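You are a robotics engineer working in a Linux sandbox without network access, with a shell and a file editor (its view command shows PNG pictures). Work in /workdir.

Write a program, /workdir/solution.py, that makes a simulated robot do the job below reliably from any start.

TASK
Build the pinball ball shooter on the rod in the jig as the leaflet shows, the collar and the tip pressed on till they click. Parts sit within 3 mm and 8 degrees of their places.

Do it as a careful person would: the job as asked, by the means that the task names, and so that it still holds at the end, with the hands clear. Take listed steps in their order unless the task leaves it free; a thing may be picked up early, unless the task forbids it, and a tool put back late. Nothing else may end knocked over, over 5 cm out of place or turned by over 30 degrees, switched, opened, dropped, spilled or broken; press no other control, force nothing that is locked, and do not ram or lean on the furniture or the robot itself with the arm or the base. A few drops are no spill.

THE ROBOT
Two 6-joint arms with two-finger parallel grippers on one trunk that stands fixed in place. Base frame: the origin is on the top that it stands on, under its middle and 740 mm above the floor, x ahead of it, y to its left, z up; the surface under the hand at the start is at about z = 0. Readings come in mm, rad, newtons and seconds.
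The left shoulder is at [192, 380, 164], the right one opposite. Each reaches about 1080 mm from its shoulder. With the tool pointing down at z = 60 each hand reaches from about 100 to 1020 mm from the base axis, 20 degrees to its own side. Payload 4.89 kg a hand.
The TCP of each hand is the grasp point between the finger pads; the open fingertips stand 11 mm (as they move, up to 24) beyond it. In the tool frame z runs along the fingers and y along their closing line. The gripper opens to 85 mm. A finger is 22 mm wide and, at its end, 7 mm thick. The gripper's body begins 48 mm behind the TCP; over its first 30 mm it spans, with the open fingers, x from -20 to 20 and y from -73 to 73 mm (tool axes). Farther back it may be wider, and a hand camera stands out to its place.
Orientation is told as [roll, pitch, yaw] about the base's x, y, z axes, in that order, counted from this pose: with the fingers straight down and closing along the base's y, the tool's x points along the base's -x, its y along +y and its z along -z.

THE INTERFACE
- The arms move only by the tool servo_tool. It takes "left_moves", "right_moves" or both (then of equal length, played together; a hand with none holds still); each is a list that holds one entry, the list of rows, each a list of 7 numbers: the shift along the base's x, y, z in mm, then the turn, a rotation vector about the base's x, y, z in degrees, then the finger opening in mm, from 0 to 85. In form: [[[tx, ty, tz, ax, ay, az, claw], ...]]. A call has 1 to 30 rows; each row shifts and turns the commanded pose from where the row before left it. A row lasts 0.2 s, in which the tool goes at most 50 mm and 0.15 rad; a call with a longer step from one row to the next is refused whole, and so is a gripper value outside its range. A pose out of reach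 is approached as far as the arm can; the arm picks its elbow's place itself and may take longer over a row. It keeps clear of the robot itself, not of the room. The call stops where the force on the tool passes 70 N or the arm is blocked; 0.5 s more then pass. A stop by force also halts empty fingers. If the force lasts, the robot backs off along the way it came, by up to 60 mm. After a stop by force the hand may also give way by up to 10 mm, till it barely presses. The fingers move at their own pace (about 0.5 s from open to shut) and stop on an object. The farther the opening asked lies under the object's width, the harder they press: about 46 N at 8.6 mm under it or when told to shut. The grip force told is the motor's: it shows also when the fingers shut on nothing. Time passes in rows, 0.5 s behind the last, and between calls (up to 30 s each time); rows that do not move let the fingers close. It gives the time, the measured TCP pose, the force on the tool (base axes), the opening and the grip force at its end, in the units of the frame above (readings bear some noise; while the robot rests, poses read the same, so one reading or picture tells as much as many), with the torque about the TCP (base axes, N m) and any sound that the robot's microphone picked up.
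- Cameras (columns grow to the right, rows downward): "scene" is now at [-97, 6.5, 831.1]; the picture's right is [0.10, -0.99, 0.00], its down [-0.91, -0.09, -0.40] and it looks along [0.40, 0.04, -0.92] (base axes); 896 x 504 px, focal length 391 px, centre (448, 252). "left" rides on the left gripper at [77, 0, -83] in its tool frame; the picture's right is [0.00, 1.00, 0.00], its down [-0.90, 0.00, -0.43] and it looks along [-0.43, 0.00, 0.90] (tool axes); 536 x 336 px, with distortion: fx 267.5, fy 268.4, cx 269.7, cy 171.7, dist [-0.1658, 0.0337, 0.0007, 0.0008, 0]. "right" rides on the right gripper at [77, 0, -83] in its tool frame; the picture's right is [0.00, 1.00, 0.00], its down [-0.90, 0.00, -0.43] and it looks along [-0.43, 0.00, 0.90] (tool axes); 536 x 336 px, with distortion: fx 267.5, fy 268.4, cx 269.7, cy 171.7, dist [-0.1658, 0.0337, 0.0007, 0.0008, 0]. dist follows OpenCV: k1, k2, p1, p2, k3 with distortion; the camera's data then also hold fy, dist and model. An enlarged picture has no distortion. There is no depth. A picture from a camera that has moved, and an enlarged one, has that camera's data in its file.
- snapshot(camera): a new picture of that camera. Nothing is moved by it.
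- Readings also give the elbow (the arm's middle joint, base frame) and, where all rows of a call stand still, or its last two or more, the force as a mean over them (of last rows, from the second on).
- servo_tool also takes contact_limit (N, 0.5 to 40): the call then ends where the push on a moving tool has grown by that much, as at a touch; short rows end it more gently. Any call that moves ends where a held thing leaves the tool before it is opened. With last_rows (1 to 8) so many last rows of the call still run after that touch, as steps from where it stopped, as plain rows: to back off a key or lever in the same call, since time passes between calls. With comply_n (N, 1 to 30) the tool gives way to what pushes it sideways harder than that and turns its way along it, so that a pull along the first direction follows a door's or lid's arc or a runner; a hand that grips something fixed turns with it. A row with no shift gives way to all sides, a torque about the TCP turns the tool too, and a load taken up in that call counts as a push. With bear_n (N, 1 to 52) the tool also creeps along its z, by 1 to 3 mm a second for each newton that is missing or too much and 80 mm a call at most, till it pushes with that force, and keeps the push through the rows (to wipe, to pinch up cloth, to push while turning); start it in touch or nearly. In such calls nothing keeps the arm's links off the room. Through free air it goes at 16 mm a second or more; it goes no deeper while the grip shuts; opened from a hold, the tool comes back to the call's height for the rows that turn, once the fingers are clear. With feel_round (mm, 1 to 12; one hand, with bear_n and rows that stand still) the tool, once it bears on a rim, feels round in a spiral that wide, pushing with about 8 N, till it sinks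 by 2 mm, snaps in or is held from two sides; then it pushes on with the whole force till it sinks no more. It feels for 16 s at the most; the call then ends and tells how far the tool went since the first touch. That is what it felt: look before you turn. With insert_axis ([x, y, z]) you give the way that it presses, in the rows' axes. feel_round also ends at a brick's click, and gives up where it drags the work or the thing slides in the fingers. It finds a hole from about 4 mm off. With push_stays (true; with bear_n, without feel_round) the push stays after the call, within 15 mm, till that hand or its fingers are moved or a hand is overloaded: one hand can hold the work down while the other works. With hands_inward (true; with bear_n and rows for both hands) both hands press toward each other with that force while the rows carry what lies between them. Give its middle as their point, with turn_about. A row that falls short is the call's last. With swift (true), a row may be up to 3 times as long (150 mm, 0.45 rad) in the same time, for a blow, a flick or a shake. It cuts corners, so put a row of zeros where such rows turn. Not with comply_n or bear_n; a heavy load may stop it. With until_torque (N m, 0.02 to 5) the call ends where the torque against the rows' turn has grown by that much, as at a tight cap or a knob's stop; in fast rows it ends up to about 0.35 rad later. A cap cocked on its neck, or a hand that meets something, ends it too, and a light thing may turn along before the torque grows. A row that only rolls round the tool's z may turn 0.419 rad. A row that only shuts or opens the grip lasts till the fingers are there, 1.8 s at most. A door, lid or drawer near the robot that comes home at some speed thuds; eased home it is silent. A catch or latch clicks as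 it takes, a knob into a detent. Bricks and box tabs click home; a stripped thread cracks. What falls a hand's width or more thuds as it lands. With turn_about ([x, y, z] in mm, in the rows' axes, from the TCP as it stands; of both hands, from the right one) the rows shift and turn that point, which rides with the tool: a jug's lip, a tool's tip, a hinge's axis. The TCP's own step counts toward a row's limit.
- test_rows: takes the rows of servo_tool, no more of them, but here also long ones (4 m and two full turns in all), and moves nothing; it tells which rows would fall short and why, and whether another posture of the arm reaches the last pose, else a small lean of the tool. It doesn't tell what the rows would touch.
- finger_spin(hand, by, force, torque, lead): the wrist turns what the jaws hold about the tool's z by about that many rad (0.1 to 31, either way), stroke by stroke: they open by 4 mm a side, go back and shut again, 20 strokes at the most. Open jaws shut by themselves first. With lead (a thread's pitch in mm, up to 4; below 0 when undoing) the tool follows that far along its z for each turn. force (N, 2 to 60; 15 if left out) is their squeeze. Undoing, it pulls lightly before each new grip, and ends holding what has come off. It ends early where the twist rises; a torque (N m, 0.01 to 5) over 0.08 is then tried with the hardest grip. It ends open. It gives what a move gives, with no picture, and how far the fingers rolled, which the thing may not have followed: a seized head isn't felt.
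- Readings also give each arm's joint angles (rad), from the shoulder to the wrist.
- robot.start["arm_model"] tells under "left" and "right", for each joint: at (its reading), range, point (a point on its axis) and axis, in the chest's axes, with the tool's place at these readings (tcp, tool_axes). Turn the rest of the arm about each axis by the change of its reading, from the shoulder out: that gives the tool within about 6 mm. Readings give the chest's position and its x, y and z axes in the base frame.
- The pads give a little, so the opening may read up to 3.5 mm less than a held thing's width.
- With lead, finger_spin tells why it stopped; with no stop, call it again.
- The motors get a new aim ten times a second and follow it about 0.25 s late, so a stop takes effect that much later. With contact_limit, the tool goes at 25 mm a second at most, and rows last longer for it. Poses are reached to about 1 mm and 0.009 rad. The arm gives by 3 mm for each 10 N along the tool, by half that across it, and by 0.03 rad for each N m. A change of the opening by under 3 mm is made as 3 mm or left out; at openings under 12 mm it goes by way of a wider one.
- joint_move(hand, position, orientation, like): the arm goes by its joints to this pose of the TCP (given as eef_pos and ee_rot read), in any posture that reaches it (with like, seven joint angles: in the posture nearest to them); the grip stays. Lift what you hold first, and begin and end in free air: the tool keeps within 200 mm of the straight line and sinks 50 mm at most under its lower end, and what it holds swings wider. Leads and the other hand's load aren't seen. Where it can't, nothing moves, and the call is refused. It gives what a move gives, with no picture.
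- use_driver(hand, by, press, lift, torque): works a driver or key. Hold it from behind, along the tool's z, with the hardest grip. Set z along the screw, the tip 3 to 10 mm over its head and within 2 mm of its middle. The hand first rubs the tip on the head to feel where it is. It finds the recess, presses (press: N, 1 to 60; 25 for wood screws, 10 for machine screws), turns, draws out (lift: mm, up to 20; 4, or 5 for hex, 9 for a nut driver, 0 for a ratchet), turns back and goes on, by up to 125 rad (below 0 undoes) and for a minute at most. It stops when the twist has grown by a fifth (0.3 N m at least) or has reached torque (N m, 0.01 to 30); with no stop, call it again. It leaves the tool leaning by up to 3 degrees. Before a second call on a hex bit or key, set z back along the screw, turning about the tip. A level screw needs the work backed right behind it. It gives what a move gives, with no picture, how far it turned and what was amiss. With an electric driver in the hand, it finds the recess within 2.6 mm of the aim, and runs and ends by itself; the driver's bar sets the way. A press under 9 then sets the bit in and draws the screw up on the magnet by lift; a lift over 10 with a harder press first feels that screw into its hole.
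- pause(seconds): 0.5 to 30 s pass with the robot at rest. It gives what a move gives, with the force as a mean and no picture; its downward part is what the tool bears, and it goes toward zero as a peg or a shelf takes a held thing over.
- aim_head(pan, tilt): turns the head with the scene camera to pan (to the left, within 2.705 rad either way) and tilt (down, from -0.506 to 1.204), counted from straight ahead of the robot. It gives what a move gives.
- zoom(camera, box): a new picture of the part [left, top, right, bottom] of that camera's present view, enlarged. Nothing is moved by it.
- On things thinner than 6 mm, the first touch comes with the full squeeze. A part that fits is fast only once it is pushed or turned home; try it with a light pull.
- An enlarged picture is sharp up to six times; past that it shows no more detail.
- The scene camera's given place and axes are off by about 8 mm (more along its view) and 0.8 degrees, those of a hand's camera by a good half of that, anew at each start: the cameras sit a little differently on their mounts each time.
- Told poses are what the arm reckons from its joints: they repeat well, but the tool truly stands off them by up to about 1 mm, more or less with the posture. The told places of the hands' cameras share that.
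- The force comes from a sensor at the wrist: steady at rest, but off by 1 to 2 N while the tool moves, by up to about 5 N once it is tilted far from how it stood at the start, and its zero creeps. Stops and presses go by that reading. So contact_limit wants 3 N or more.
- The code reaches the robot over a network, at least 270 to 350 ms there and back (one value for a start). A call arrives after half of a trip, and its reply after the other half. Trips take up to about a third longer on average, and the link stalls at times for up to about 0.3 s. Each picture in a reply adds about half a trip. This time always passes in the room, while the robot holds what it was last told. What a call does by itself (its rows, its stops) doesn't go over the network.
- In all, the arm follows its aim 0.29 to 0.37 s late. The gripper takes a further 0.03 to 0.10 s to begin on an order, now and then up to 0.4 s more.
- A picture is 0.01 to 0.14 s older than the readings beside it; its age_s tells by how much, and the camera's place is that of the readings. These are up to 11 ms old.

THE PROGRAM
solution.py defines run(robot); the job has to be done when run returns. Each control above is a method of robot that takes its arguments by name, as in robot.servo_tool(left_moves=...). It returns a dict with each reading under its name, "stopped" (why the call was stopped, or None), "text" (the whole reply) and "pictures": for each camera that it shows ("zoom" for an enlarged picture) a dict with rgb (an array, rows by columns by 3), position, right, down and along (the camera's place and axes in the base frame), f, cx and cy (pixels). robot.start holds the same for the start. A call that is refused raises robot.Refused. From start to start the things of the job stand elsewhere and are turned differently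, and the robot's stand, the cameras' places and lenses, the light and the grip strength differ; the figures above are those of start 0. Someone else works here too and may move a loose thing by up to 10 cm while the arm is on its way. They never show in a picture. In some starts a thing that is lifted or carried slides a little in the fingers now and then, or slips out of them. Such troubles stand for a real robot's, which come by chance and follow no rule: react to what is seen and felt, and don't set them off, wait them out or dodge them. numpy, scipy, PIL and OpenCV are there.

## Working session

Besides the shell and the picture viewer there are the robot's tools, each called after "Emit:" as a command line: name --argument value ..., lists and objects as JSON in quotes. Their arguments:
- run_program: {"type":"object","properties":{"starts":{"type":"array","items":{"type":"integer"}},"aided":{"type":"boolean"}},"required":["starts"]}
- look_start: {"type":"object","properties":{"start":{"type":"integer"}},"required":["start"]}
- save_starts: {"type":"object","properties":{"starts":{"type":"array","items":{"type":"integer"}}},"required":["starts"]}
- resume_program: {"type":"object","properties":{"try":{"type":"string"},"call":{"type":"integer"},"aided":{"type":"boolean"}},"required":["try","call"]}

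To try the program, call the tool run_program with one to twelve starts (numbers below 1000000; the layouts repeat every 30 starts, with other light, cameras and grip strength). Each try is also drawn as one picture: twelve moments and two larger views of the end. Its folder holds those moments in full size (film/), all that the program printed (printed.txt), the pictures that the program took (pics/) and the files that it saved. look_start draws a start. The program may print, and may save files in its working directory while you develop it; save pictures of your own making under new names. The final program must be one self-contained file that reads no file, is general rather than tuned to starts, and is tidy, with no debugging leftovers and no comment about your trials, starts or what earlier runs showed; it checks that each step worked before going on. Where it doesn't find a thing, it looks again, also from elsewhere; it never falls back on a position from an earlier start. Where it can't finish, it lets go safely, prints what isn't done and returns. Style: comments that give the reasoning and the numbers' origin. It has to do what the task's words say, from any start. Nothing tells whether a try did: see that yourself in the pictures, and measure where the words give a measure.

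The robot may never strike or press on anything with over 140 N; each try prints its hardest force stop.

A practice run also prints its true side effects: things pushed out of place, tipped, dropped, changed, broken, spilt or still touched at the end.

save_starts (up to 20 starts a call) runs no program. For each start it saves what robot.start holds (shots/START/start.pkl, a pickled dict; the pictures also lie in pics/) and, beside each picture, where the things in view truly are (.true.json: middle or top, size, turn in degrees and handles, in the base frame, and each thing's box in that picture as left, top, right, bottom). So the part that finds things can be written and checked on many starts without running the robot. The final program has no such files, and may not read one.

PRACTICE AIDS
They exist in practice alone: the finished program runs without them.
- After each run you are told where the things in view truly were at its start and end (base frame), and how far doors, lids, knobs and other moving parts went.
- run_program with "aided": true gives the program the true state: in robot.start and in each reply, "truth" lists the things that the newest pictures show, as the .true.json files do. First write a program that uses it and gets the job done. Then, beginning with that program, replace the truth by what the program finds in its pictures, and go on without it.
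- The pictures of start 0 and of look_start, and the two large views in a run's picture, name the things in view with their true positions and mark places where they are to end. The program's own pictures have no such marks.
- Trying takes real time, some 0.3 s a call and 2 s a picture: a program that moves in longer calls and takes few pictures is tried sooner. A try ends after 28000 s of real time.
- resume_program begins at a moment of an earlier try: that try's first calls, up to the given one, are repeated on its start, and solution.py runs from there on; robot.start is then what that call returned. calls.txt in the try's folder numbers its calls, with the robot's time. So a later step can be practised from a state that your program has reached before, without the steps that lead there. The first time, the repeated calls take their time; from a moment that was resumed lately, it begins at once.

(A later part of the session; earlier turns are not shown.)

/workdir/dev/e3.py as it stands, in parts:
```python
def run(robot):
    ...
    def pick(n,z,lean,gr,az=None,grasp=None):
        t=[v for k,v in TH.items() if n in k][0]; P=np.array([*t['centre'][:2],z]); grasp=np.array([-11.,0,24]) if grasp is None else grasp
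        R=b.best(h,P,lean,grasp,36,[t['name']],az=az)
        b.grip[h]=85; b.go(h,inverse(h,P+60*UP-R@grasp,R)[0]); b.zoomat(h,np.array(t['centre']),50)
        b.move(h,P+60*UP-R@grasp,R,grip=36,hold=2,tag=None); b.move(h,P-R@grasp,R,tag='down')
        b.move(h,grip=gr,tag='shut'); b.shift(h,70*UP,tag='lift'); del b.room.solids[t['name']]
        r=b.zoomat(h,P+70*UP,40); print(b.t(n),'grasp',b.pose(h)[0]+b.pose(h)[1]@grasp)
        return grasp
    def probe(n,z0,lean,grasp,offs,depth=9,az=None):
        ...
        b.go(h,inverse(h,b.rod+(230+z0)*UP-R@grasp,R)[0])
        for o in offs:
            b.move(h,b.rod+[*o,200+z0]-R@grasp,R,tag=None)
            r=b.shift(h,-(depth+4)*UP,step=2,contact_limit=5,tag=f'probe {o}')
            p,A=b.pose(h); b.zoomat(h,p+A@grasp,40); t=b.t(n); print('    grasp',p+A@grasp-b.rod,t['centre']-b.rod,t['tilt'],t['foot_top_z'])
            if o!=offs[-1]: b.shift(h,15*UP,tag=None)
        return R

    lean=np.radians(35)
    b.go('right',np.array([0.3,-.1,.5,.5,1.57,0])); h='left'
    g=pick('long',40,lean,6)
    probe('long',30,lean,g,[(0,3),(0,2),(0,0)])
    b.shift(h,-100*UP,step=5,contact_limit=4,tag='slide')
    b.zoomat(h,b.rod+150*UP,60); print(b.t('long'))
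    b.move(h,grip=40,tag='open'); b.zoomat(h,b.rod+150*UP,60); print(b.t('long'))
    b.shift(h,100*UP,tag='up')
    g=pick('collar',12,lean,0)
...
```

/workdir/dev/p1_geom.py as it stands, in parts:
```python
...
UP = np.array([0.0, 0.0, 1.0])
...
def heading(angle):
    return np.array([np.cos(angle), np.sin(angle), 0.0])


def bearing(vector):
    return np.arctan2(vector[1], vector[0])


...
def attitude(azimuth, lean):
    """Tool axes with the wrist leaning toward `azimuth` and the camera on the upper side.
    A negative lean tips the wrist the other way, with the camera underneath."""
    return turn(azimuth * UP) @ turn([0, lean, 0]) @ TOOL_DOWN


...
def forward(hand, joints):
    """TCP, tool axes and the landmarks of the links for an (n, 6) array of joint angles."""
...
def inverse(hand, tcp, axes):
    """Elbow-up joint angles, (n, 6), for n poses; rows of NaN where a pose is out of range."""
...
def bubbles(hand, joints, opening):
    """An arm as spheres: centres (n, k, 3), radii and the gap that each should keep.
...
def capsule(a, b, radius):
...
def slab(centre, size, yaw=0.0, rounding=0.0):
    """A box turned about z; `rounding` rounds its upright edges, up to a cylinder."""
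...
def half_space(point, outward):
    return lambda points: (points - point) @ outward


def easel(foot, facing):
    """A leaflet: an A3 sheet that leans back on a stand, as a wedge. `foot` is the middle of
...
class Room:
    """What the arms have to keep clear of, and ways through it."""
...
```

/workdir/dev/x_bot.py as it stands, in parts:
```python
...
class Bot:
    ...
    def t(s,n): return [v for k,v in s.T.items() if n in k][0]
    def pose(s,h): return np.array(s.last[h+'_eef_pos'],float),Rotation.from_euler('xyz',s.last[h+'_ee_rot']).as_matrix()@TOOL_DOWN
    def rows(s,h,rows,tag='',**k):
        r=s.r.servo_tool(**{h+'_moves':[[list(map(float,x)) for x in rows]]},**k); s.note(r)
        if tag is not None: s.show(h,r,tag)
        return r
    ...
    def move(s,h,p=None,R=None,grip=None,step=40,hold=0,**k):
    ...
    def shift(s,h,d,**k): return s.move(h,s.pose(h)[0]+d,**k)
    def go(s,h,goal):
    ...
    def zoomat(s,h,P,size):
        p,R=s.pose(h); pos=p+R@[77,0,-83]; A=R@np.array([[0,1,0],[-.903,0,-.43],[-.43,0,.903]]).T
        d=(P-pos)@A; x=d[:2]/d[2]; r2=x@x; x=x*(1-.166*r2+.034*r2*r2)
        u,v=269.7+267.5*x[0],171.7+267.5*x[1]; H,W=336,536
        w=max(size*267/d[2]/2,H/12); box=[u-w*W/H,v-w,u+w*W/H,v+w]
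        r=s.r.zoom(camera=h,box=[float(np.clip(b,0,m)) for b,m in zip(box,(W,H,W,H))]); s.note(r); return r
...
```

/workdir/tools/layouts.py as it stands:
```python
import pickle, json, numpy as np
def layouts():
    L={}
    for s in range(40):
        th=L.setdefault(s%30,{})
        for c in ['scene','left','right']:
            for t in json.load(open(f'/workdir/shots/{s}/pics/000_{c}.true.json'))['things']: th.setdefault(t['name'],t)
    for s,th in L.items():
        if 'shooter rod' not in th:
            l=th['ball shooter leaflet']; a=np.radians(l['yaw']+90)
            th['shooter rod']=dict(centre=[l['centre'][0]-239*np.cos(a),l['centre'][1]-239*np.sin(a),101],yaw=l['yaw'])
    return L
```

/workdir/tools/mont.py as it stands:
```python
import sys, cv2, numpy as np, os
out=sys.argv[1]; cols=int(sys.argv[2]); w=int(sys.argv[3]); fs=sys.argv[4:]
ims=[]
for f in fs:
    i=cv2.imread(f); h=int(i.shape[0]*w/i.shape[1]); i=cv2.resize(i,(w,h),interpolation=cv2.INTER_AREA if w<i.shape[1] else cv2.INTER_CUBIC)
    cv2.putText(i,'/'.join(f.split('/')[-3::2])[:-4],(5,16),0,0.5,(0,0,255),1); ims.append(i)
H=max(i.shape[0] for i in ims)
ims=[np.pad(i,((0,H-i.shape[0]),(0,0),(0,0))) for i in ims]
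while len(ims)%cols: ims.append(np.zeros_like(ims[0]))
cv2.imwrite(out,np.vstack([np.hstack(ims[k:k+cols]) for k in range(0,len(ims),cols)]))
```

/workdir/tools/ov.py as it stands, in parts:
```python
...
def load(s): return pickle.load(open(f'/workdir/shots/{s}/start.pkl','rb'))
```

Emit:
resume_program --try "006_start13" --call 55 --aided true

```text
start 13: the program ran to its end; ended at 186 s after 55 calls; force stops 0; side effects: bs collar is still touched; picture: runs/007_start13/film.png
truly, at the start (base frame, mm): short barrel spring middle [136.0, 129.0, 10.0], turned 97.0 degrees; shooter housing middle [281.0, -173.0, 23.0], turned 16.0 degrees; long shooter spring middle [159.0, 316.0, 44.0], turned -68.0 degrees; brass shooter collar middle [167.0, 224.0, 15.0], turned 69.0 degrees; white shooter tip middle [228.0, -11.0, 8.0], turned 11.0 degrees; ball shooter leaflet middle [466.0, 122.0, 133.0], turned -78.0 degrees; spring peg block middle [178.0, 270.0, 10.0], turned -68.0 degrees; scrap tray middle [146.0, 567.0, 13.0], turned -78.0 degrees; shooter rod middle [232.0, 74.0, 101.0], turned -78.0 degrees
truly, at the end (base frame, mm): short barrel spring middle [232.0, 73.0, 42.0], turned 84.0 degrees; shooter housing middle [233.0, 74.0, 74.0], turned -35.0 degrees; long shooter spring middle [233.0, 74.0, 130.0], turned -108.0 degrees; brass shooter collar middle [233.0, 78.0, 201.0], turned 62.0 degrees; white shooter tip middle [228.0, -11.0, 8.0], turned 11.0 degrees; shooter rod middle [233.0, 74.0, 101.0], turned -78.0 degrees; ball shooter leaflet middle [466.0, 122.0, 133.0], turned -78.0 degrees; spring peg block middle [178.0, 270.0, 10.0], turned -68.0 degrees
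6.0, 224.0, 86.0], 'size': [18.0, 18.0, 10.0], 'yaw': 71.0, 'tilt': 0, 'foot_top_z': [81.0, 91.0]} grasp [166.65 223.22  82.22]
best az 290.0 3.0
go left 4 7 err [-0.03  0.27 -0.37] None
probe (0, 3) t=145.2 [234.3, 72.0, 223.4] [-0.005, 0.609, -1.229] F [0.7, -4.2, 2.4] op 17.5 35.8 ["stopped in row 5 (left hand): the force on the tool changed by as much as was asked; the commanded pose now lies on the row's line, as far along as the tool got"]
    grasp [  0.61   2.39 197.42] [  0.   3. 201.] 0 [196.0, 206.0]
probe (0, 2) t=150.0 [233.7, 71.3, 223.4] [0.003, 0.614, -1.216] F [0.6, -4.3, 2.1] op 17.5 36.0 ["stopped in row 5 (left hand): the force on the tool changed by as much as was asked; the commanded pose now lies on the row's line, as far along as the tool got"]
    grasp [  0.09   1.86 197.45] [  0.   3. 201.] 1 [196.0, 206.0]
probe (0, 1) t=155.5 [234.3, 70.8, 214.5] [-0.002, 0.607, -1.228] F [0.7, -4.4, 1.5] op 17.5 35.9 []
    grasp [  0.69   1.17 188.51] [  0.   2. 192.] 4 [186.0, 198.0]
probe (0, 0) t=160.9 [233.9, 68.9, 214.5] [0.004, 0.616, -1.217] F [0.5, -4.8, 1.5] op 17.5 36.2 []
    grasp [  0.3   -0.48 188.56] [  0.   0. 192.] 3 [187.0, 198.0]
probe (0, 2.5) t=165.7 [233.4, 71.7, 223.0] [-0.002, 0.607, -1.22] F [0.7, -4.1, 2.5] op 17.5 35.8 ["stopped in row 5 (left hand): the force on the tool changed by as much as was asked; the commanded pose now lies on the row's line, as far along as the tool got"]
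    grasp [ -0.24   2.05 197.01] [ -1.   3. 201.] 4 [195.0, 207.0]
 t=167.4 [233.6, 72.8, 226.1] [0.003, 0.616, -1.225] F [1.1, -4.6, 0.8] op 17.5 35.8 []
feel t=185.3 [234.8, 73.1, 222.5] [0.002, 0.612, -1.245] F [0.3, -4.2, 8.3] op 17.5 36.0 ['the left tool went since the first touch: [1.0, 0.8, -0.5]']
75, -0.298]
left_elbow: [86.0, 377.1, 586.1]
right_eef_pos: [243.8, -222.5, 717.3]
right_ee_rot: [0.004, -0.096, 0.3]
right_wrist_force: [0.4, 0.0, 0.2]
right_mean force: [0.5, 0.03, 0.13]
right_torque: [-0.01, 0.06, 0.03]
right_opening: 39.9
right_grasp_force: 0.0
right_joint angles: [0.298, -0.096, 0.0, 0.492, 0.492, 1.567, -0.002]
right_elbow: [19.0, -425.0, 586.9]
left joints allow a turn about the tool's z of: [2.618, -3.316]
the left tool went since the first touch: [1.0, 0.8, -0.5]
chest position: [-0.0, -0.1, 164.0]
chest axes: [[1.0, 0.0, 0.0001], [0.0, 1.0, 0.0], [-0.0001, 0.0, 1.0]]
{'name': 'brass shooter collar', 'centre': [233.0, 78.0, 201.0], 'size': [18.0, 18.0, 10.0], 'yaw': 62.0, 'tilt': 7, 'foot_top_z': [194.0, 207.0]}
```

```bash
cd /workdir; head -26 runs/007_start13/printed.txt | cut -c1-170; python3 tools/mont.py view/a.png 5 360 $(ls runs/007_start13/pics/*zoom.png | grep -v 000_ | tail -15)
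```

```text
go right 2 14 err [0.02 0.18 0.27] None
best az 330.0 3.0
go left 2 24 err [-0.12  0.58 -0.57] None
down t=100.0 [162.9, 314.0, 66.3] [0.007, 0.616, -0.518] F [0.7, -2.3, 1.2] op 36.5 0.0 []
shut t=101.4 [162.9, 313.9, 66.2] [0.007, 0.614, -0.518] F [0.6, -2.5, 1.7] op 14.1 28.3 []
lift t=102.8 [162.7, 313.7, 135.8] [0.007, 0.614, -0.518] F [0.9, -3.2, 1.6] op 14.1 29.3 []
{'name': 'long shooter spring', 'centre': [159.0, 316.0, 113.0], 'size': [14.0, 14.0, 67.0], 'yaw': -68.0, 'tilt': 0, 'foot_top_z': [80.0, 147.0]} grasp [158.58 316.24 10
best az 290.0 3.0
go left 2 8 err [ 0.57  0.17 -0.27] None
probe (0, 3) t=109.2 [233.6, 72.6, 252.0] [0.003, 0.613, -1.222] F [1.1, -4.1, 2.1] op 14.1 27.6 ["stopped in row 5 (left hand): the force on the tool changed by as much 
    grasp [  0.02   3.15 226.04] [  0.   3. 230.] 0 [196.0, 263.0]
probe (0, 2) t=114.7 [233.5, 71.1, 243.0] [0.003, 0.613, -1.222] F [0.6, -4.5, 1.5] op 14.1 28.0 []
    grasp [ -0.08   1.65 217.04] [  0.   2. 221.] 0 [187.0, 254.0]
probe (0, 0) t=120.2 [233.9, 70.0, 243.0] [0.0, 0.609, -1.218] F [0.7, -4.4, 1.4] op 14.1 28.5 []
    grasp [  0.27   0.42 217.02] [  0.   0. 221.] 1 [187.0, 254.0]
slide t=125.8 [233.9, 70.0, 152.0] [0.0, 0.609, -1.218] F [0.4, -4.2, 2.2] op 14.1 28.3 ["stopped in row 20 (left hand): the force on the tool changed by as much as was a
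{'name': 'long shooter spring', 'centre': [232.0, 74.0, 130.0], 'size': [14.0, 14.0, 67.0], 'yaw': -108.0, 'tilt': 0, 'foot_top_z': [96.0, 163.0]}
open t=127.7 [233.8, 70.1, 152.0] [0.0, 0.609, -1.218] F [0.7, -4.4, 1.2] op 39.9 0.1 []
{'name': 'long shooter spring', 'centre': [232.0, 74.0, 130.0], 'size': [14.0, 14.0, 67.0], 'yaw': -109.0, 'tilt': 0, 'foot_top_z': [96.0, 163.0]}
up t=129.8 [233.2, 69.4, 251.7] [0.0, 0.606, -1.218] F [0.5, -4.7, 0.9] op 40.3 0.1 []
best az 300.0 -2.5
go left 4 7 err [0.92 0.32 0.43] None
down t=136.0 [169.2, 219.4, 37.9] [-0.007, 0.612, -1.051] F [0.2, -4.6, 2.2] op 36.1 0.0 []
shut t=137.5 [169.1, 219.3, 37.6] [-0.007, 0.611, -1.053] F [0.3, -4.1, 2.3] op 17.5 35.9 []
lift t=139.0 [169.1, 219.2, 108.2] [-0.005, 0.609, -1.05] F [0.9, -3.8, 1.0] op 17.5 35.8 []
{'name': 'brass shooter collar', 'centre': [166.0, 224.0, 86.0], 'size': [18.0, 18.0, 10.0], 'yaw': 71.0, 'tilt': 0, 'foot_top_z': [81.0, 91.0]} grasp [166.65 223.22  82.
```

View /workdir/view/a.png

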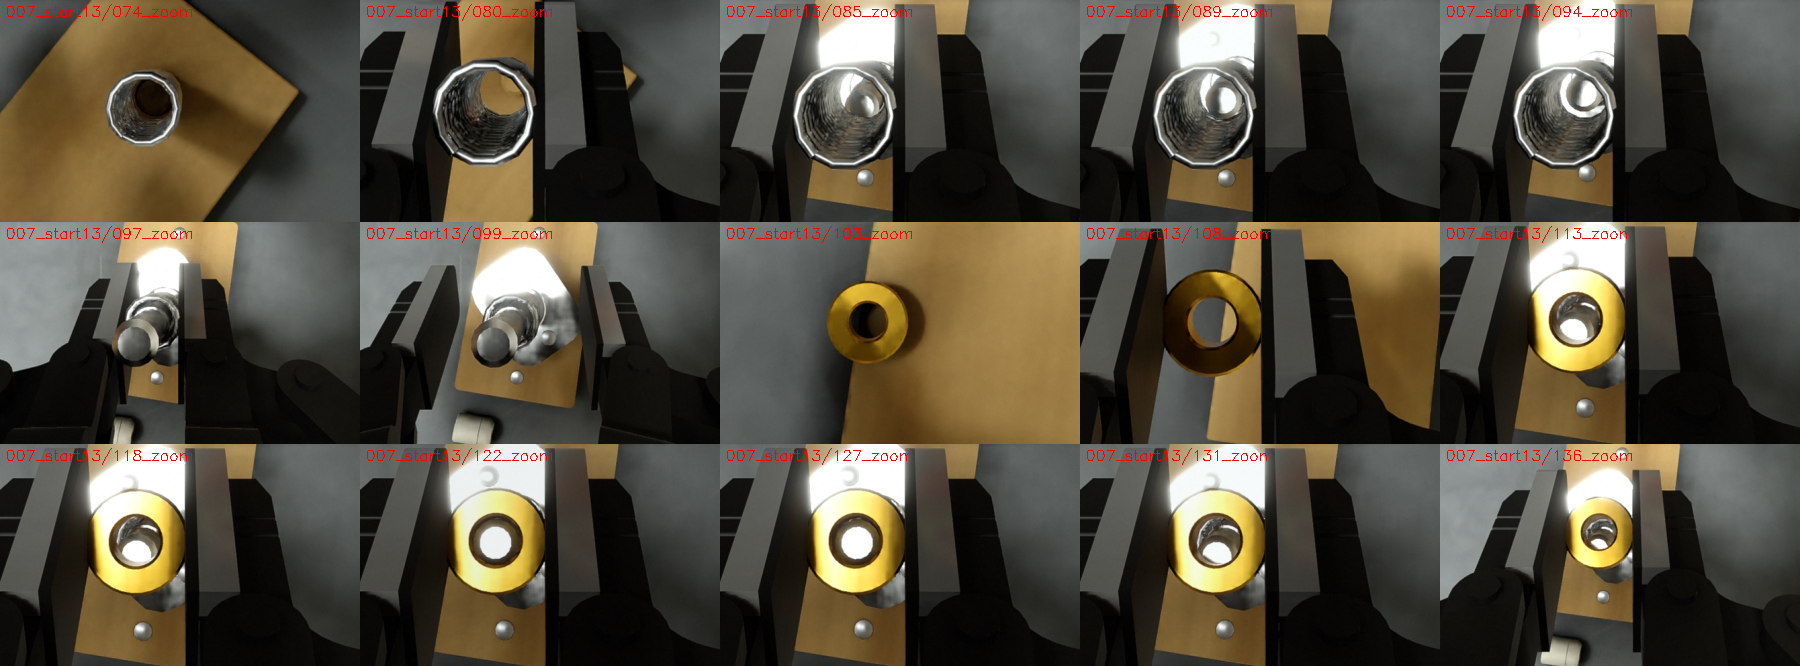

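```bash
cd /workdir; grep -n "" runs/007_start13/calls.txt | sed -n '96,106p' | cut -c1-120; python3 - <<'E'
src=open('dev/e3.py').read()
head=src[:src.index("    lean=np.radians(35)")].replace("del TH[","del TH['long shooter spring'], TH['brass shooter collar'], TH[")
open('dev/e4.py','w').write(head+'''
    h='left'; b.grip['left']=0
    b.shift(h,-15*UP,step=5,contact_limit=8,tag='slide')
    def press(n,k):
        for i in range(k):
            r=b.rows(h,[[0,0,-1.5,0,0,0,0]],tag='press')
            if r[h+'_wrist_force'][2]>45 or r['stopped']: break
        b.zoomat(h,b.rod+180*UP,50); print(b.t(n))
    press('collar',14)
    b.move(h,grip=40,tag='open'); b.shift(h,100*UP,tag='up'); b.zoomat(h,b.rod+180*UP,50); print(b.t('collar'),b.t('long'))
    b.go('left',np.array([-2.4,0,.5,.5,1.57,0])); h='right'
    g=pick('tip',1.5,0,0,az=np.radians([191.]),grasp=np.array([0,0,24.]))
    g=np.array([0,0,17.5])
    probe('tip',11,np.pi/2,g,[(0,2.5),(0,1.7),(0,0)],depth=5)
    press('tip',14)
    b.move(h,grip=40,tag='open'); b.shift(h,60*UP,tag='up'); b.zoomat(h,b.rod+180*UP,80); print(b.t('tip'),b.t('collar'))
''')
E
cat dev/p1_geom.py dev/x_bot.py dev/e4.py > solution.py
```

```text
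96:96 151.8 s servo_tool
97:97 153.1 s servo_tool
98:98 155.5 s servo_tool
99:99 155.8 s zoom
100:100 157.2 s servo_tool
101:101 158.4 s servo_tool
102:102 160.9 s servo_tool
103:103 161.2 s zoom
104:104 162.7 s servo_tool
105:105 163.9 s servo_tool
106:106 165.7 s servo_tool
```

Emit:
resume_program --try "007_start13" --call 102 --aided true

```text
start 13: the program ran to its end; ended at 244 s after 52 calls; force stops 1, the hardest at 70 N; side effects: none; picture: runs/008_start13/film.png
truly, at the start (base frame, mm): short barrel spring middle [136.0, 129.0, 10.0], turned 97.0 degrees; shooter housing middle [281.0, -173.0, 23.0], turned 16.0 degrees; long shooter spring middle [159.0, 316.0, 44.0], turned -68.0 degrees; brass shooter collar middle [167.0, 224.0, 15.0], turned 69.0 degrees; white shooter tip middle [228.0, -11.0, 8.0], turned 11.0 degrees; ball shooter leaflet middle [466.0, 122.0, 133.0], turned -78.0 degrees; spring peg block middle [178.0, 270.0, 10.0], turned -68.0 degrees; scrap tray middle [146.0, 567.0, 13.0], turned -78.0 degrees; shooter rod middle [232.0, 74.0, 101.0], turned -78.0 degrees
truly, at the end (base frame, mm): short barrel spring middle [232.0, 73.0, 42.0], turned 84.0 degrees; shooter housing middle [232.0, 74.0, 74.0], turned -35.0 degrees; long shooter spring middle [232.0, 74.0, 130.0], turned -108.0 degrees; brass shooter collar middle [232.0, 74.0, 169.0], turned 65.0 degrees; white shooter tip middle [228.0, -11.0, 8.0], turned 11.0 degrees; shooter rod middle [232.0, 74.0, 101.0], turned -78.0 degrees; ball shooter leaflet middle [466.0, 122.0, 133.0], turned -78.0 degrees; spring peg block middle [178.0, 270.0, 10.0], turned -68.0 degrees
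much as was asked; the commanded pose now lies on the row's line, as far along as the tool got"]
    grasp [ -0.48   2.18 206.96] [ -4. -85.   8.] 90 [0.0, 16.0]
probe (0, 1.7) t=225.0 [242.8, 61.8, 206.9] [0.709, 1.567, -0.161] F [-1.2, 0.5, -0.1] op 0.0 26.2 ['stops so far: 1, the hardest at 70 N', "stopped in row 5 (right hand): the force on the tool changed by as much as was asked; the commanded pose now lies on the row's line, as far along as the tool got"]
    grasp [ -0.48   1.18 206.85] [ -4. -85.   8.] 90 [0.0, 16.0]
probe (0, 0) t=229.8 [243.3, 60.6, 206.9] [-2.377, 1.567, 3.031] F [-1.4, 0.6, -0.4] op 0.0 25.9 ['stops so far: 1, the hardest at 70 N', "stopped in row 5 (right hand): the force on the tool changed by as much as was asked; the commanded pose now lies on the row's line, as far along as the tool got"]
    grasp [  0.09   0.03 206.95] [ -4. -85.   8.] 90 [0.0, 16.0]
press t=231.5 [243.4, 60.6, 206.9] [-2.882, 1.567, 2.526] F [-1.3, 0.4, 3.7] op 0.0 25.6 ['stops so far: 1, the hardest at 70 N']
press t=232.7 [243.3, 60.6, 206.7] [-2.955, 1.562, 2.454] F [-1.3, 0.4, 13.2] op 0.0 25.8 ['stops so far: 1, the hardest at 70 N']
press t=234.0 [243.2, 60.5, 206.6] [-3.053, 1.558, 2.354] F [-1.3, 0.6, 18.4] op 0.0 25.5 ['stops so far: 1, the hardest at 70 N']
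press t=235.3 [243.3, 60.5, 206.5] [-3.095, 1.555, 2.314] F [-1.5, 0.5, 28.1] op 0.0 26.0 ['stops so far: 1, the hardest at 70 N']
press t=236.5 [243.2, 60.4, 206.4] [-3.105, 1.551, 2.304] F [-1.5, 0.6, 32.8] op 0.0 26.6 ['stops so far: 1, the hardest at 70 N']
press t=237.8 [243.5, 60.5, 206.3] [3.121, 1.548, 2.246] F [-0.7, 1.3, 41.7] op 0.0 25.9 ['stops so far: 1, the hardest at 70 N']
press t=239.0 [243.5, 60.5, 206.3] [3.126, 1.546, 2.249] F [-1.6, 0.9, 46.4] op 0.0 25.7 ['stops so far: 1, the hardest at 70 N']
{'name': 'white shooter tip', 'centre': [228.0, -11.0, 8.0], 'size': [16.0, 16.0, 22.0], 'yaw': 11.0, 'tilt': 90, 'foot_top_z': [0.0, 16.0]}
open t=241.8 [243.9, 60.6, 206.5] [3.127, 1.546, 2.253] F [-1.1, 0.1, -1.2] op 39.9 0.0 ['stops so far: 1, the hardest at 70 N']
up t=243.2 [242.9, 60.9, 256.6] [-0.93, 1.569, -1.805] F [-1.1, 0.2, -1.5] op 39.9 0.1 ['stops so far: 1, the hardest at 70 N']
{'name': 'white shooter tip', 'centre': [228.0, -11.0, 8.0], 'size': [16.0, 16.0, 22.0], 'yaw': 11.0, 'tilt': 90, 'foot_top_z': [0.0, 16.0]} {'name': 'brass shooter collar', 'centre': [232.0, 74.0, 169.0], 'size': [18.0, 18.0, 10.0], 'yaw': 65.0, 'tilt': 0, 'foot_top_z': [164.0, 174.0]}
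```

```bash
cd /workdir; head -32 runs/008_start13/printed.txt | cut -c1-260; python3 tools/mont.py view/a.png 4 450 $(ls runs/008_start13/pics/*zoom.png | tail -8)
```

```text
slide t=162.5 [233.9, 68.5, 199.9] [0.004, 0.616, -1.216] F [0.7, -4.6, 1.6] op 17.5 35.8 []
press t=163.8 [234.0, 68.6, 197.6] [0.004, 0.616, -1.216] F [1.0, -4.6, 1.7] op 17.5 35.6 []
press t=165.0 [234.0, 68.7, 196.5] [0.004, 0.616, -1.216] F [0.8, -4.7, 1.4] op 17.5 36.0 []
press t=166.3 [234.0, 68.6, 195.5] [0.004, 0.616, -1.216] F [1.1, -4.7, 1.4] op 17.5 35.6 []
press t=167.5 [233.3, 68.8, 193.6] [0.004, 0.616, -1.216] F [1.4, -4.7, 1.4] op 17.5 36.1 []
press t=168.7 [233.6, 68.7, 192.8] [0.004, 0.616, -1.216] F [0.8, -4.8, 4.2] op 17.5 35.9 []
press t=170.0 [234.0, 69.2, 192.7] [0.004, 0.616, -1.216] F [0.5, -5.1, 7.4] op 17.5 35.6 []
press t=171.2 [234.2, 68.7, 192.5] [0.003, 0.618, -1.217] F [0.4, -4.9, 10.4] op 17.5 35.6 []
press t=172.4 [233.9, 68.0, 192.3] [0.005, 0.618, -1.217] F [1.0, -4.4, 16.5] op 17.5 36.2 []
press t=173.7 [233.8, 68.2, 191.4] [0.005, 0.618, -1.217] F [1.3, -4.5, 18.9] op 17.1 35.7 []
press t=174.9 [234.7, 67.9, 190.0] [0.003, 0.618, -1.217] F [0.3, -4.1, 19.6] op 17.1 35.6 []
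press t=176.2 [234.4, 68.4, 189.0] [0.005, 0.618, -1.217] F [0.9, -4.2, 21.0] op 17.1 35.8 []
press t=177.4 [234.1, 68.7, 187.8] [0.005, 0.62, -1.216] F [0.8, -4.2, 20.2] op 17.1 35.8 ['heard: snap']
press t=178.6 [234.0, 68.2, 186.9] [0.005, 0.62, -1.216] F [0.5, -3.6, 23.0] op 17.1 35.7 []
press t=179.9 [234.2, 68.2, 185.6] [0.005, 0.62, -1.216] F [0.5, -4.0, 24.1] op 17.1 36.1 []
{'name': 'brass shooter collar', 'centre': [232.0, 73.0, 169.0], 'size': [18.0, 18.0, 10.0], 'yaw': 65.0, 'tilt': 0, 'foot_top_z': [164.0, 174.0]}
open t=182.7 [234.2, 68.3, 185.6] [0.005, 0.62, -1.216] F [0.7, -4.3, 1.3] op 40.3 0.0 []
up t=184.4 [233.6, 68.8, 278.3] [0.0, 0.611, -1.218] F [0.5, -4.5, 1.0] op 40.3 0.1 []
{'name': 'brass shooter collar', 'centre': [232.0, 74.0, 169.0], 'size': [18.0, 18.0, 10.0], 'yaw': 65.0, 'tilt': 0, 'foot_top_z': [164.0, 174.0]} {'name': 'long shooter spring', 'centre': [232.0, 74.0, 130.0], 'size': [14.0, 14.0, 67.0], 'yaw': -108.0, 'tilt'
go left 4 32 err [0.68 0.76 0.09] None
best az 191.0 -3.3427988447473425
go right 3 27 err [ 0.5 -0.2  0.2] None
down t=204.5 [228.3, -10.4, 44.9] [0.003, -0.004, -2.95] F [-0.1, -0.5, 0.6] op 36.5 0.1 ['stops so far: 1, the hardest at 70 N', 'stopped in row 2 (right hand): the force on the tool passed its limit at 70 N (the readings are from after the stop); the command
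shut t=206.0 [228.4, -9.6, 45.1] [0.005, -0.002, -2.95] F [0.1, -0.1, 0.1] op 0.0 28.7 ['stops so far: 1, the hardest at 70 N']
lift t=207.4 [227.9, -10.6, 114.6] [0.003, -0.002, -2.95] F [-0.1, 0.0, -0.2] op 0.0 29.1 ['stops so far: 1, the hardest at 70 N']
{'name': 'white shooter tip', 'centre': [228.0, -11.0, 8.0], 'size': [16.0, 16.0, 22.0], 'yaw': 11.0, 'tilt': 90, 'foot_top_z': [0.0, 16.0]} grasp [227.87 -10.68  90.6 ]
best az 310.0 3.0
go right 3 35 err [0.65 0.51 0.1 ] None
probe (0, 2.5) t=220.2 [242.8, 62.8, 206.9] [-2.415, 1.566, 2.998] F [-1.4, 0.3, 0.0] op 0.0 26.0 ['stops so far: 1, the hardest at 70 N', "stopped in row 5 (right hand): the force on the tool changed by as much as was asked; the commanded pose now lies on the
    grasp [ -0.48   2.18 206.96] [ -4. -85.   8.] 90 [0.0, 16.0]
probe (0, 1.7) t=225.0 [242.8, 61.8, 206.9] [0.709, 1.567, -0.161] F [-1.2, 0.5, -0.1] op 0.0 26.2 ['stops so far: 1, the hardest at 70 N', "stopped in row 5 (right hand): the force on the tool changed by as much as was asked; the commanded pose now lies on th
    grasp [ -0.48   1.18 206.85] [ -4. -85.   8.] 90 [0.0, 16.0]
```

View /workdir/view/a.png

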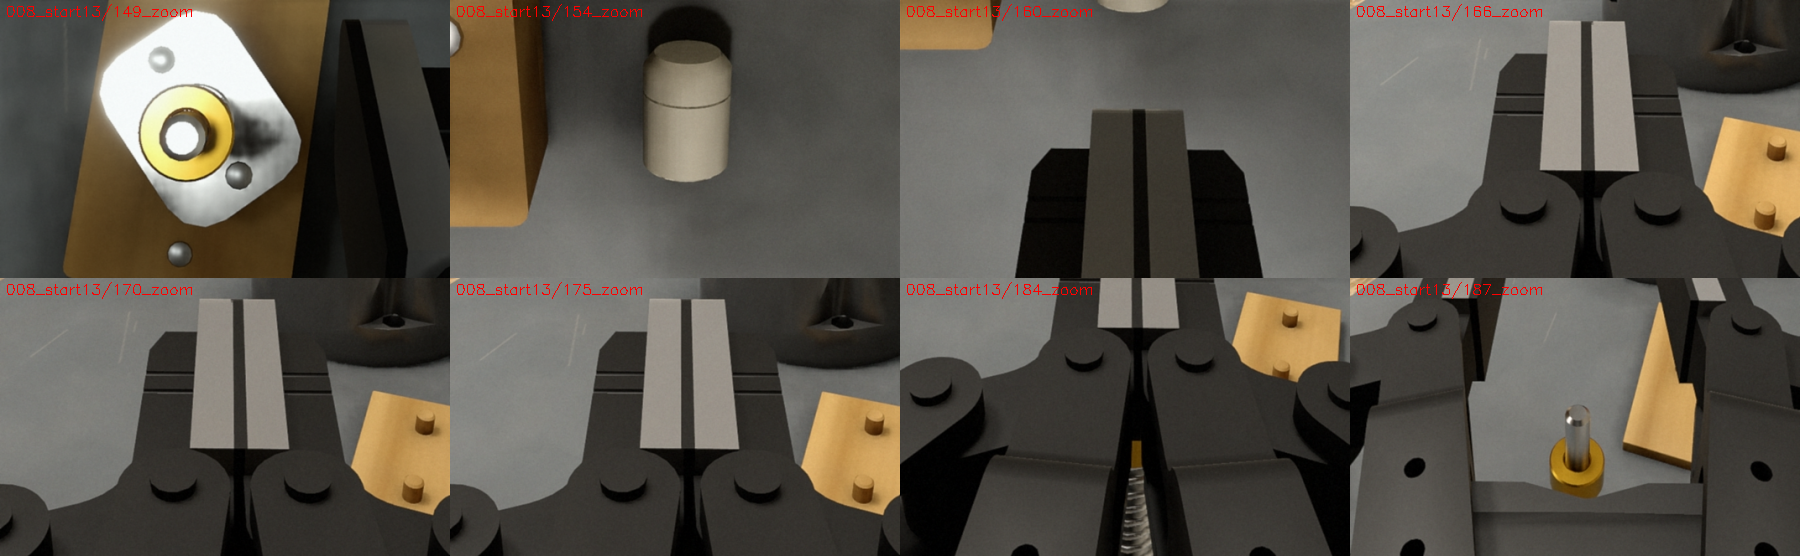

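```bash
cd /workdir; cat > tools/t_w.py <<'E'
import sys,time; sys.path[:0]=['/workdir/dev','/workdir/tools']
from p1_geom import *
from layouts import *
np.set_printoptions(precision=1,suppress=True,linewidth=160)
def furnish(th):
    room=Room(); rod=np.array(th['shooter rod']['centre']); rod[2]=0; f=np.radians(th['shooter rod']['yaw']+90)
    room.solids['rod']=capsule(rod,rod+200*UP,9); room.solids['jig']=slab(rod+15*UP,[70,110,30],f); room.solids['wall']=half_space(rod+470*heading(f),-heading(f))
    for n,t in th.items():
        c=np.array(t['centre'])
        if 'leaflet' in n: a=np.radians(t['yaw']+90); room.solids[n]=easel(c*[1,1,0]-97*heading(a),a)
        elif n!='shooter rod': room.solids[n]=slab(c,t['size'] if t['tilt']==0 else [22,22,16],np.radians(t['yaw']))
    return room,rod,f
if __name__=='__main__':
  room,rod,f=furnish(layouts()[13])
  for z in (44.9,25.5):
    c,r,g=bubbles('right',inverse('right',[228.3,-10.4,z],attitude(np.radians(191),0)),36)
    for n,s in room.solids.items():
        d=s(c)[0]-r; i=d[:-6].argmin()
        if d[i]<12: print(z,n,i,d[i].round(1),c[0,i])
E
python3 tools/t_w.py; ls runs/008_start13/film; python3 - <<'E'
import cv2,glob,numpy as np
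f=sorted(glob.glob('/workdir/runs/008_start13/film/*'))
cv2.imwrite('/workdir/view/a.png',np.hstack([cv2.imread(x) for x in f[5:7]]))
E
```

```text
44.9 rod 10 7.5 [218.7  38.9 106.9]
44.9 jig 0 -0.3 [218.2  10.1  27. ]
44.9 white shooter tip 3 10.2 [238.4 -30.9  27. ]
25.5 table 0 2.6 [218.2  10.1   7.6]
25.5 rod 10 7.5 [218.7  38.9  87.5]
25.5 jig 4 -7.2 [223.9  12.2  20.6]
25.5 white shooter tip 5 1.4 [232.7 -33.   20.6]
00_84s.png
01_96s.png
02_103s.png
03_115s.png
04_132s.png
05_142s.png
06_158s.png
07_168s.png
08_192s.png
09_215s.png
10_227s.png
11_244s.png
```

View /workdir/view/a.png

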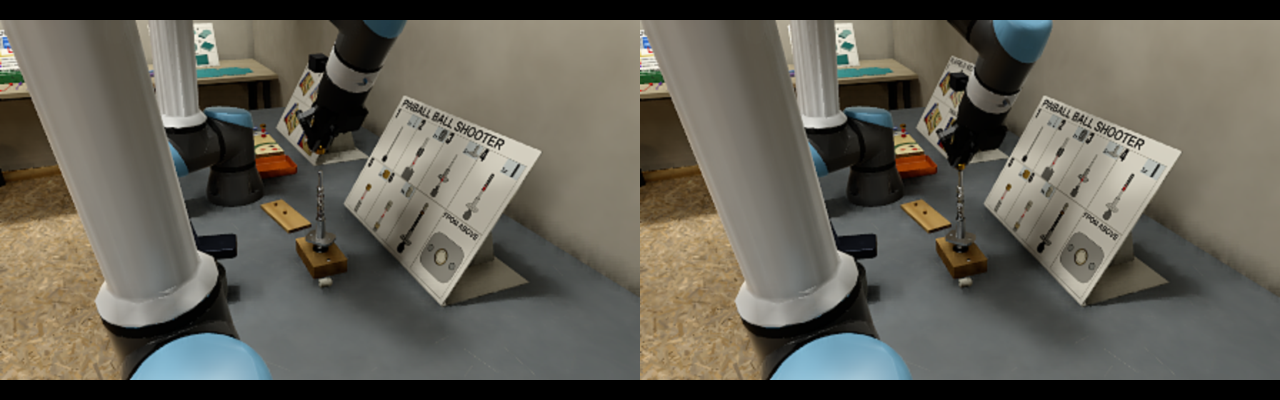

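```bash
cd /workdir; cat > dev/e5.py <<'E'
def run(robot):
    b=Bot(robot); h='right'; c=robot.start['pictures']['scene']; out=[]
    P=np.array([400,60,330.]); v=bearing(P-c['position'])
    for az,ops in ((v,(85,26,0)),(v-np.pi/2,(0,))):
        b.go(h,inverse(h,P,attitude(az,0))[0])
        for op in ops:
            b.move(h,grip=op,hold=3)
            p,R=b.pose(h); d=p+55*UP-c['position']; z=d@c['along']; u,w=c['cx']+c['f']*(d@c['right'])/z,c['cy']+c['f']*(d@c['down'])/z
            r=robot.zoom(camera='scene',box=[u-120,max(w-68,0),u+120,w+68]); out.append((r['pictures']['zoom'],p,R,b.room.joints[h],b.last[h+'_opening']))
    pickle.dump(out,open('grip.pkl','wb'))
import pickle
E
cat dev/p1_geom.py dev/x_bot.py dev/e5.py > solution.py; sed -i 's/P=np.array(\[400,60,330.\])/P=np.array([380,-100,230.])/' solution.py
```

```text
(no output)
```

Emit:
run_program --starts '[7]'

```text
start 7: the program ran to its end; ended at 17 s after 10 calls; force stops 0; side effects: none; picture: runs/009_start7/film.png
truly, at the start (base frame, mm): short barrel spring middle [157.0, 34.0, 10.0], turned -84.0 degrees; shooter housing middle [149.0, -226.0, 23.0], turned -140.0 degrees; long shooter spring middle [212.0, 310.0, 44.0], turned -96.0 degrees; brass shooter collar middle [360.0, 386.0, 5.0], turned -99.0 degrees; white shooter tip middle [263.0, -86.0, 8.0], turned 113.0 degrees; ball shooter leaflet middle [466.0, 122.0, 133.0], turned -78.0 degrees; shooter rod middle [232.0, 74.0, 101.0], turned -78.0 degrees
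truly, at the end (base frame, mm): short barrel spring middle [157.0, 34.0, 10.0], turned -84.0 degrees; shooter housing middle [149.0, -226.0, 23.0], turned -140.0 degrees; long shooter spring middle [212.0, 310.0, 44.0], turned -96.0 degrees; brass shooter collar middle [360.0, 386.0, 5.0], turned -99.0 degrees; white shooter tip middle [263.0, -86.0, 8.0], turned 113.0 degrees; ball shooter leaflet middle [466.0, 122.0, 133.0], turned -78.0 degrees; shooter rod middle [232.0, 74.0, 101.0], turned -78.0 degrees
go right 2 10 err [-0.1 -0.1 -0.4] None
 t=4.6 [380.0, -99.9, 229.8] [0.0, 0.005, 1.22] F [-0.1, 0.8, 0.2] op 85.2 0.0 []
 t=7.3 [380.0, -99.9, 229.7] [0.0, 0.005, 1.22] F [-0.1, 0.9, 0.0] op 26.4 0.0 []
 t=9.8 [380.0, -99.9, 229.7] [0.0, 0.005, 1.22] F [-0.1, 0.9, 0.0] op 0.0 29.1 []
go right 2 13 err [-0.1  0.2  0.2] None
 t=15.9 [379.9, -99.8, 230.3] [0.0, -0.003, -0.353] F [-0.7, 0.4, -0.7] op 0.0 28.9 []
```

```bash
cd /workdir; cat > tools/t_grip.py <<'E'
import sys,pickle; sys.path[:0]=['/workdir/dev','/workdir/tools']
from p1_geom import *
out=[]
for k,(c,p,R,q,op) in enumerate(pickle.load(open('/workdir/runs/009_start7/grip.pkl','rb'))):
    # rectify on the tool plane that faces the camera: 3.5 px/mm
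    S=3.5; ax=R[:,1] if k<3 else R[:,0]
    U,V=np.meshgrid(np.arange(-110,110,1/S),np.arange(-150,40,1/S))
    P=p+U[...,None]*ax+V[...,None]*R[:,2]; d=P-c['position']; z=d@c['along']
    im=cv2.remap(c['rgb'][...,::-1],(c['cx']+c['f']*(d@c['right'])/z).astype('f4'),(c['cy']+c['f']*(d@c['down'])/z).astype('f4'),cv2.INTER_CUBIC)
    im=(255*(im/255.)**.5).astype(np.uint8)
    du,dv=(float(a) for a in sys.argv[1+2*(k==3):3+2*(k==3)])
    for g in range(-100,101,10): cv2.line(im,(int((g+110+du)*S),0),(int((g+110+du)*S),665),(0,200,0) if g else (0,0,255),1) if g%20==0 else None
    for g in range(-140,41,20): cv2.line(im,(0,int((g+150+dv)*S)),(770,int((g+150+dv)*S)),(0,200,0) if g else (0,0,255),1)
    C,r,_=bubbles('right',q,op); tcp,A,_=forward('right',q); L=(C[0]-tcp[0])@A[0]
    for l,rr in list(zip(L,r))[:30]: cv2.circle(im,(int((l[1 if k<3 else 0]+110+du)*S),int((l[2]+150+dv)*S)),int(rr*S),(255,0,255),1)
    out.append(im)
cv2.imwrite('/workdir/view/a.png',np.vstack([np.hstack(out[:2]),np.hstack(out[2:])]))
E
python3 tools/t_grip.py 0 0 0 0
```

```text
(no output)
```

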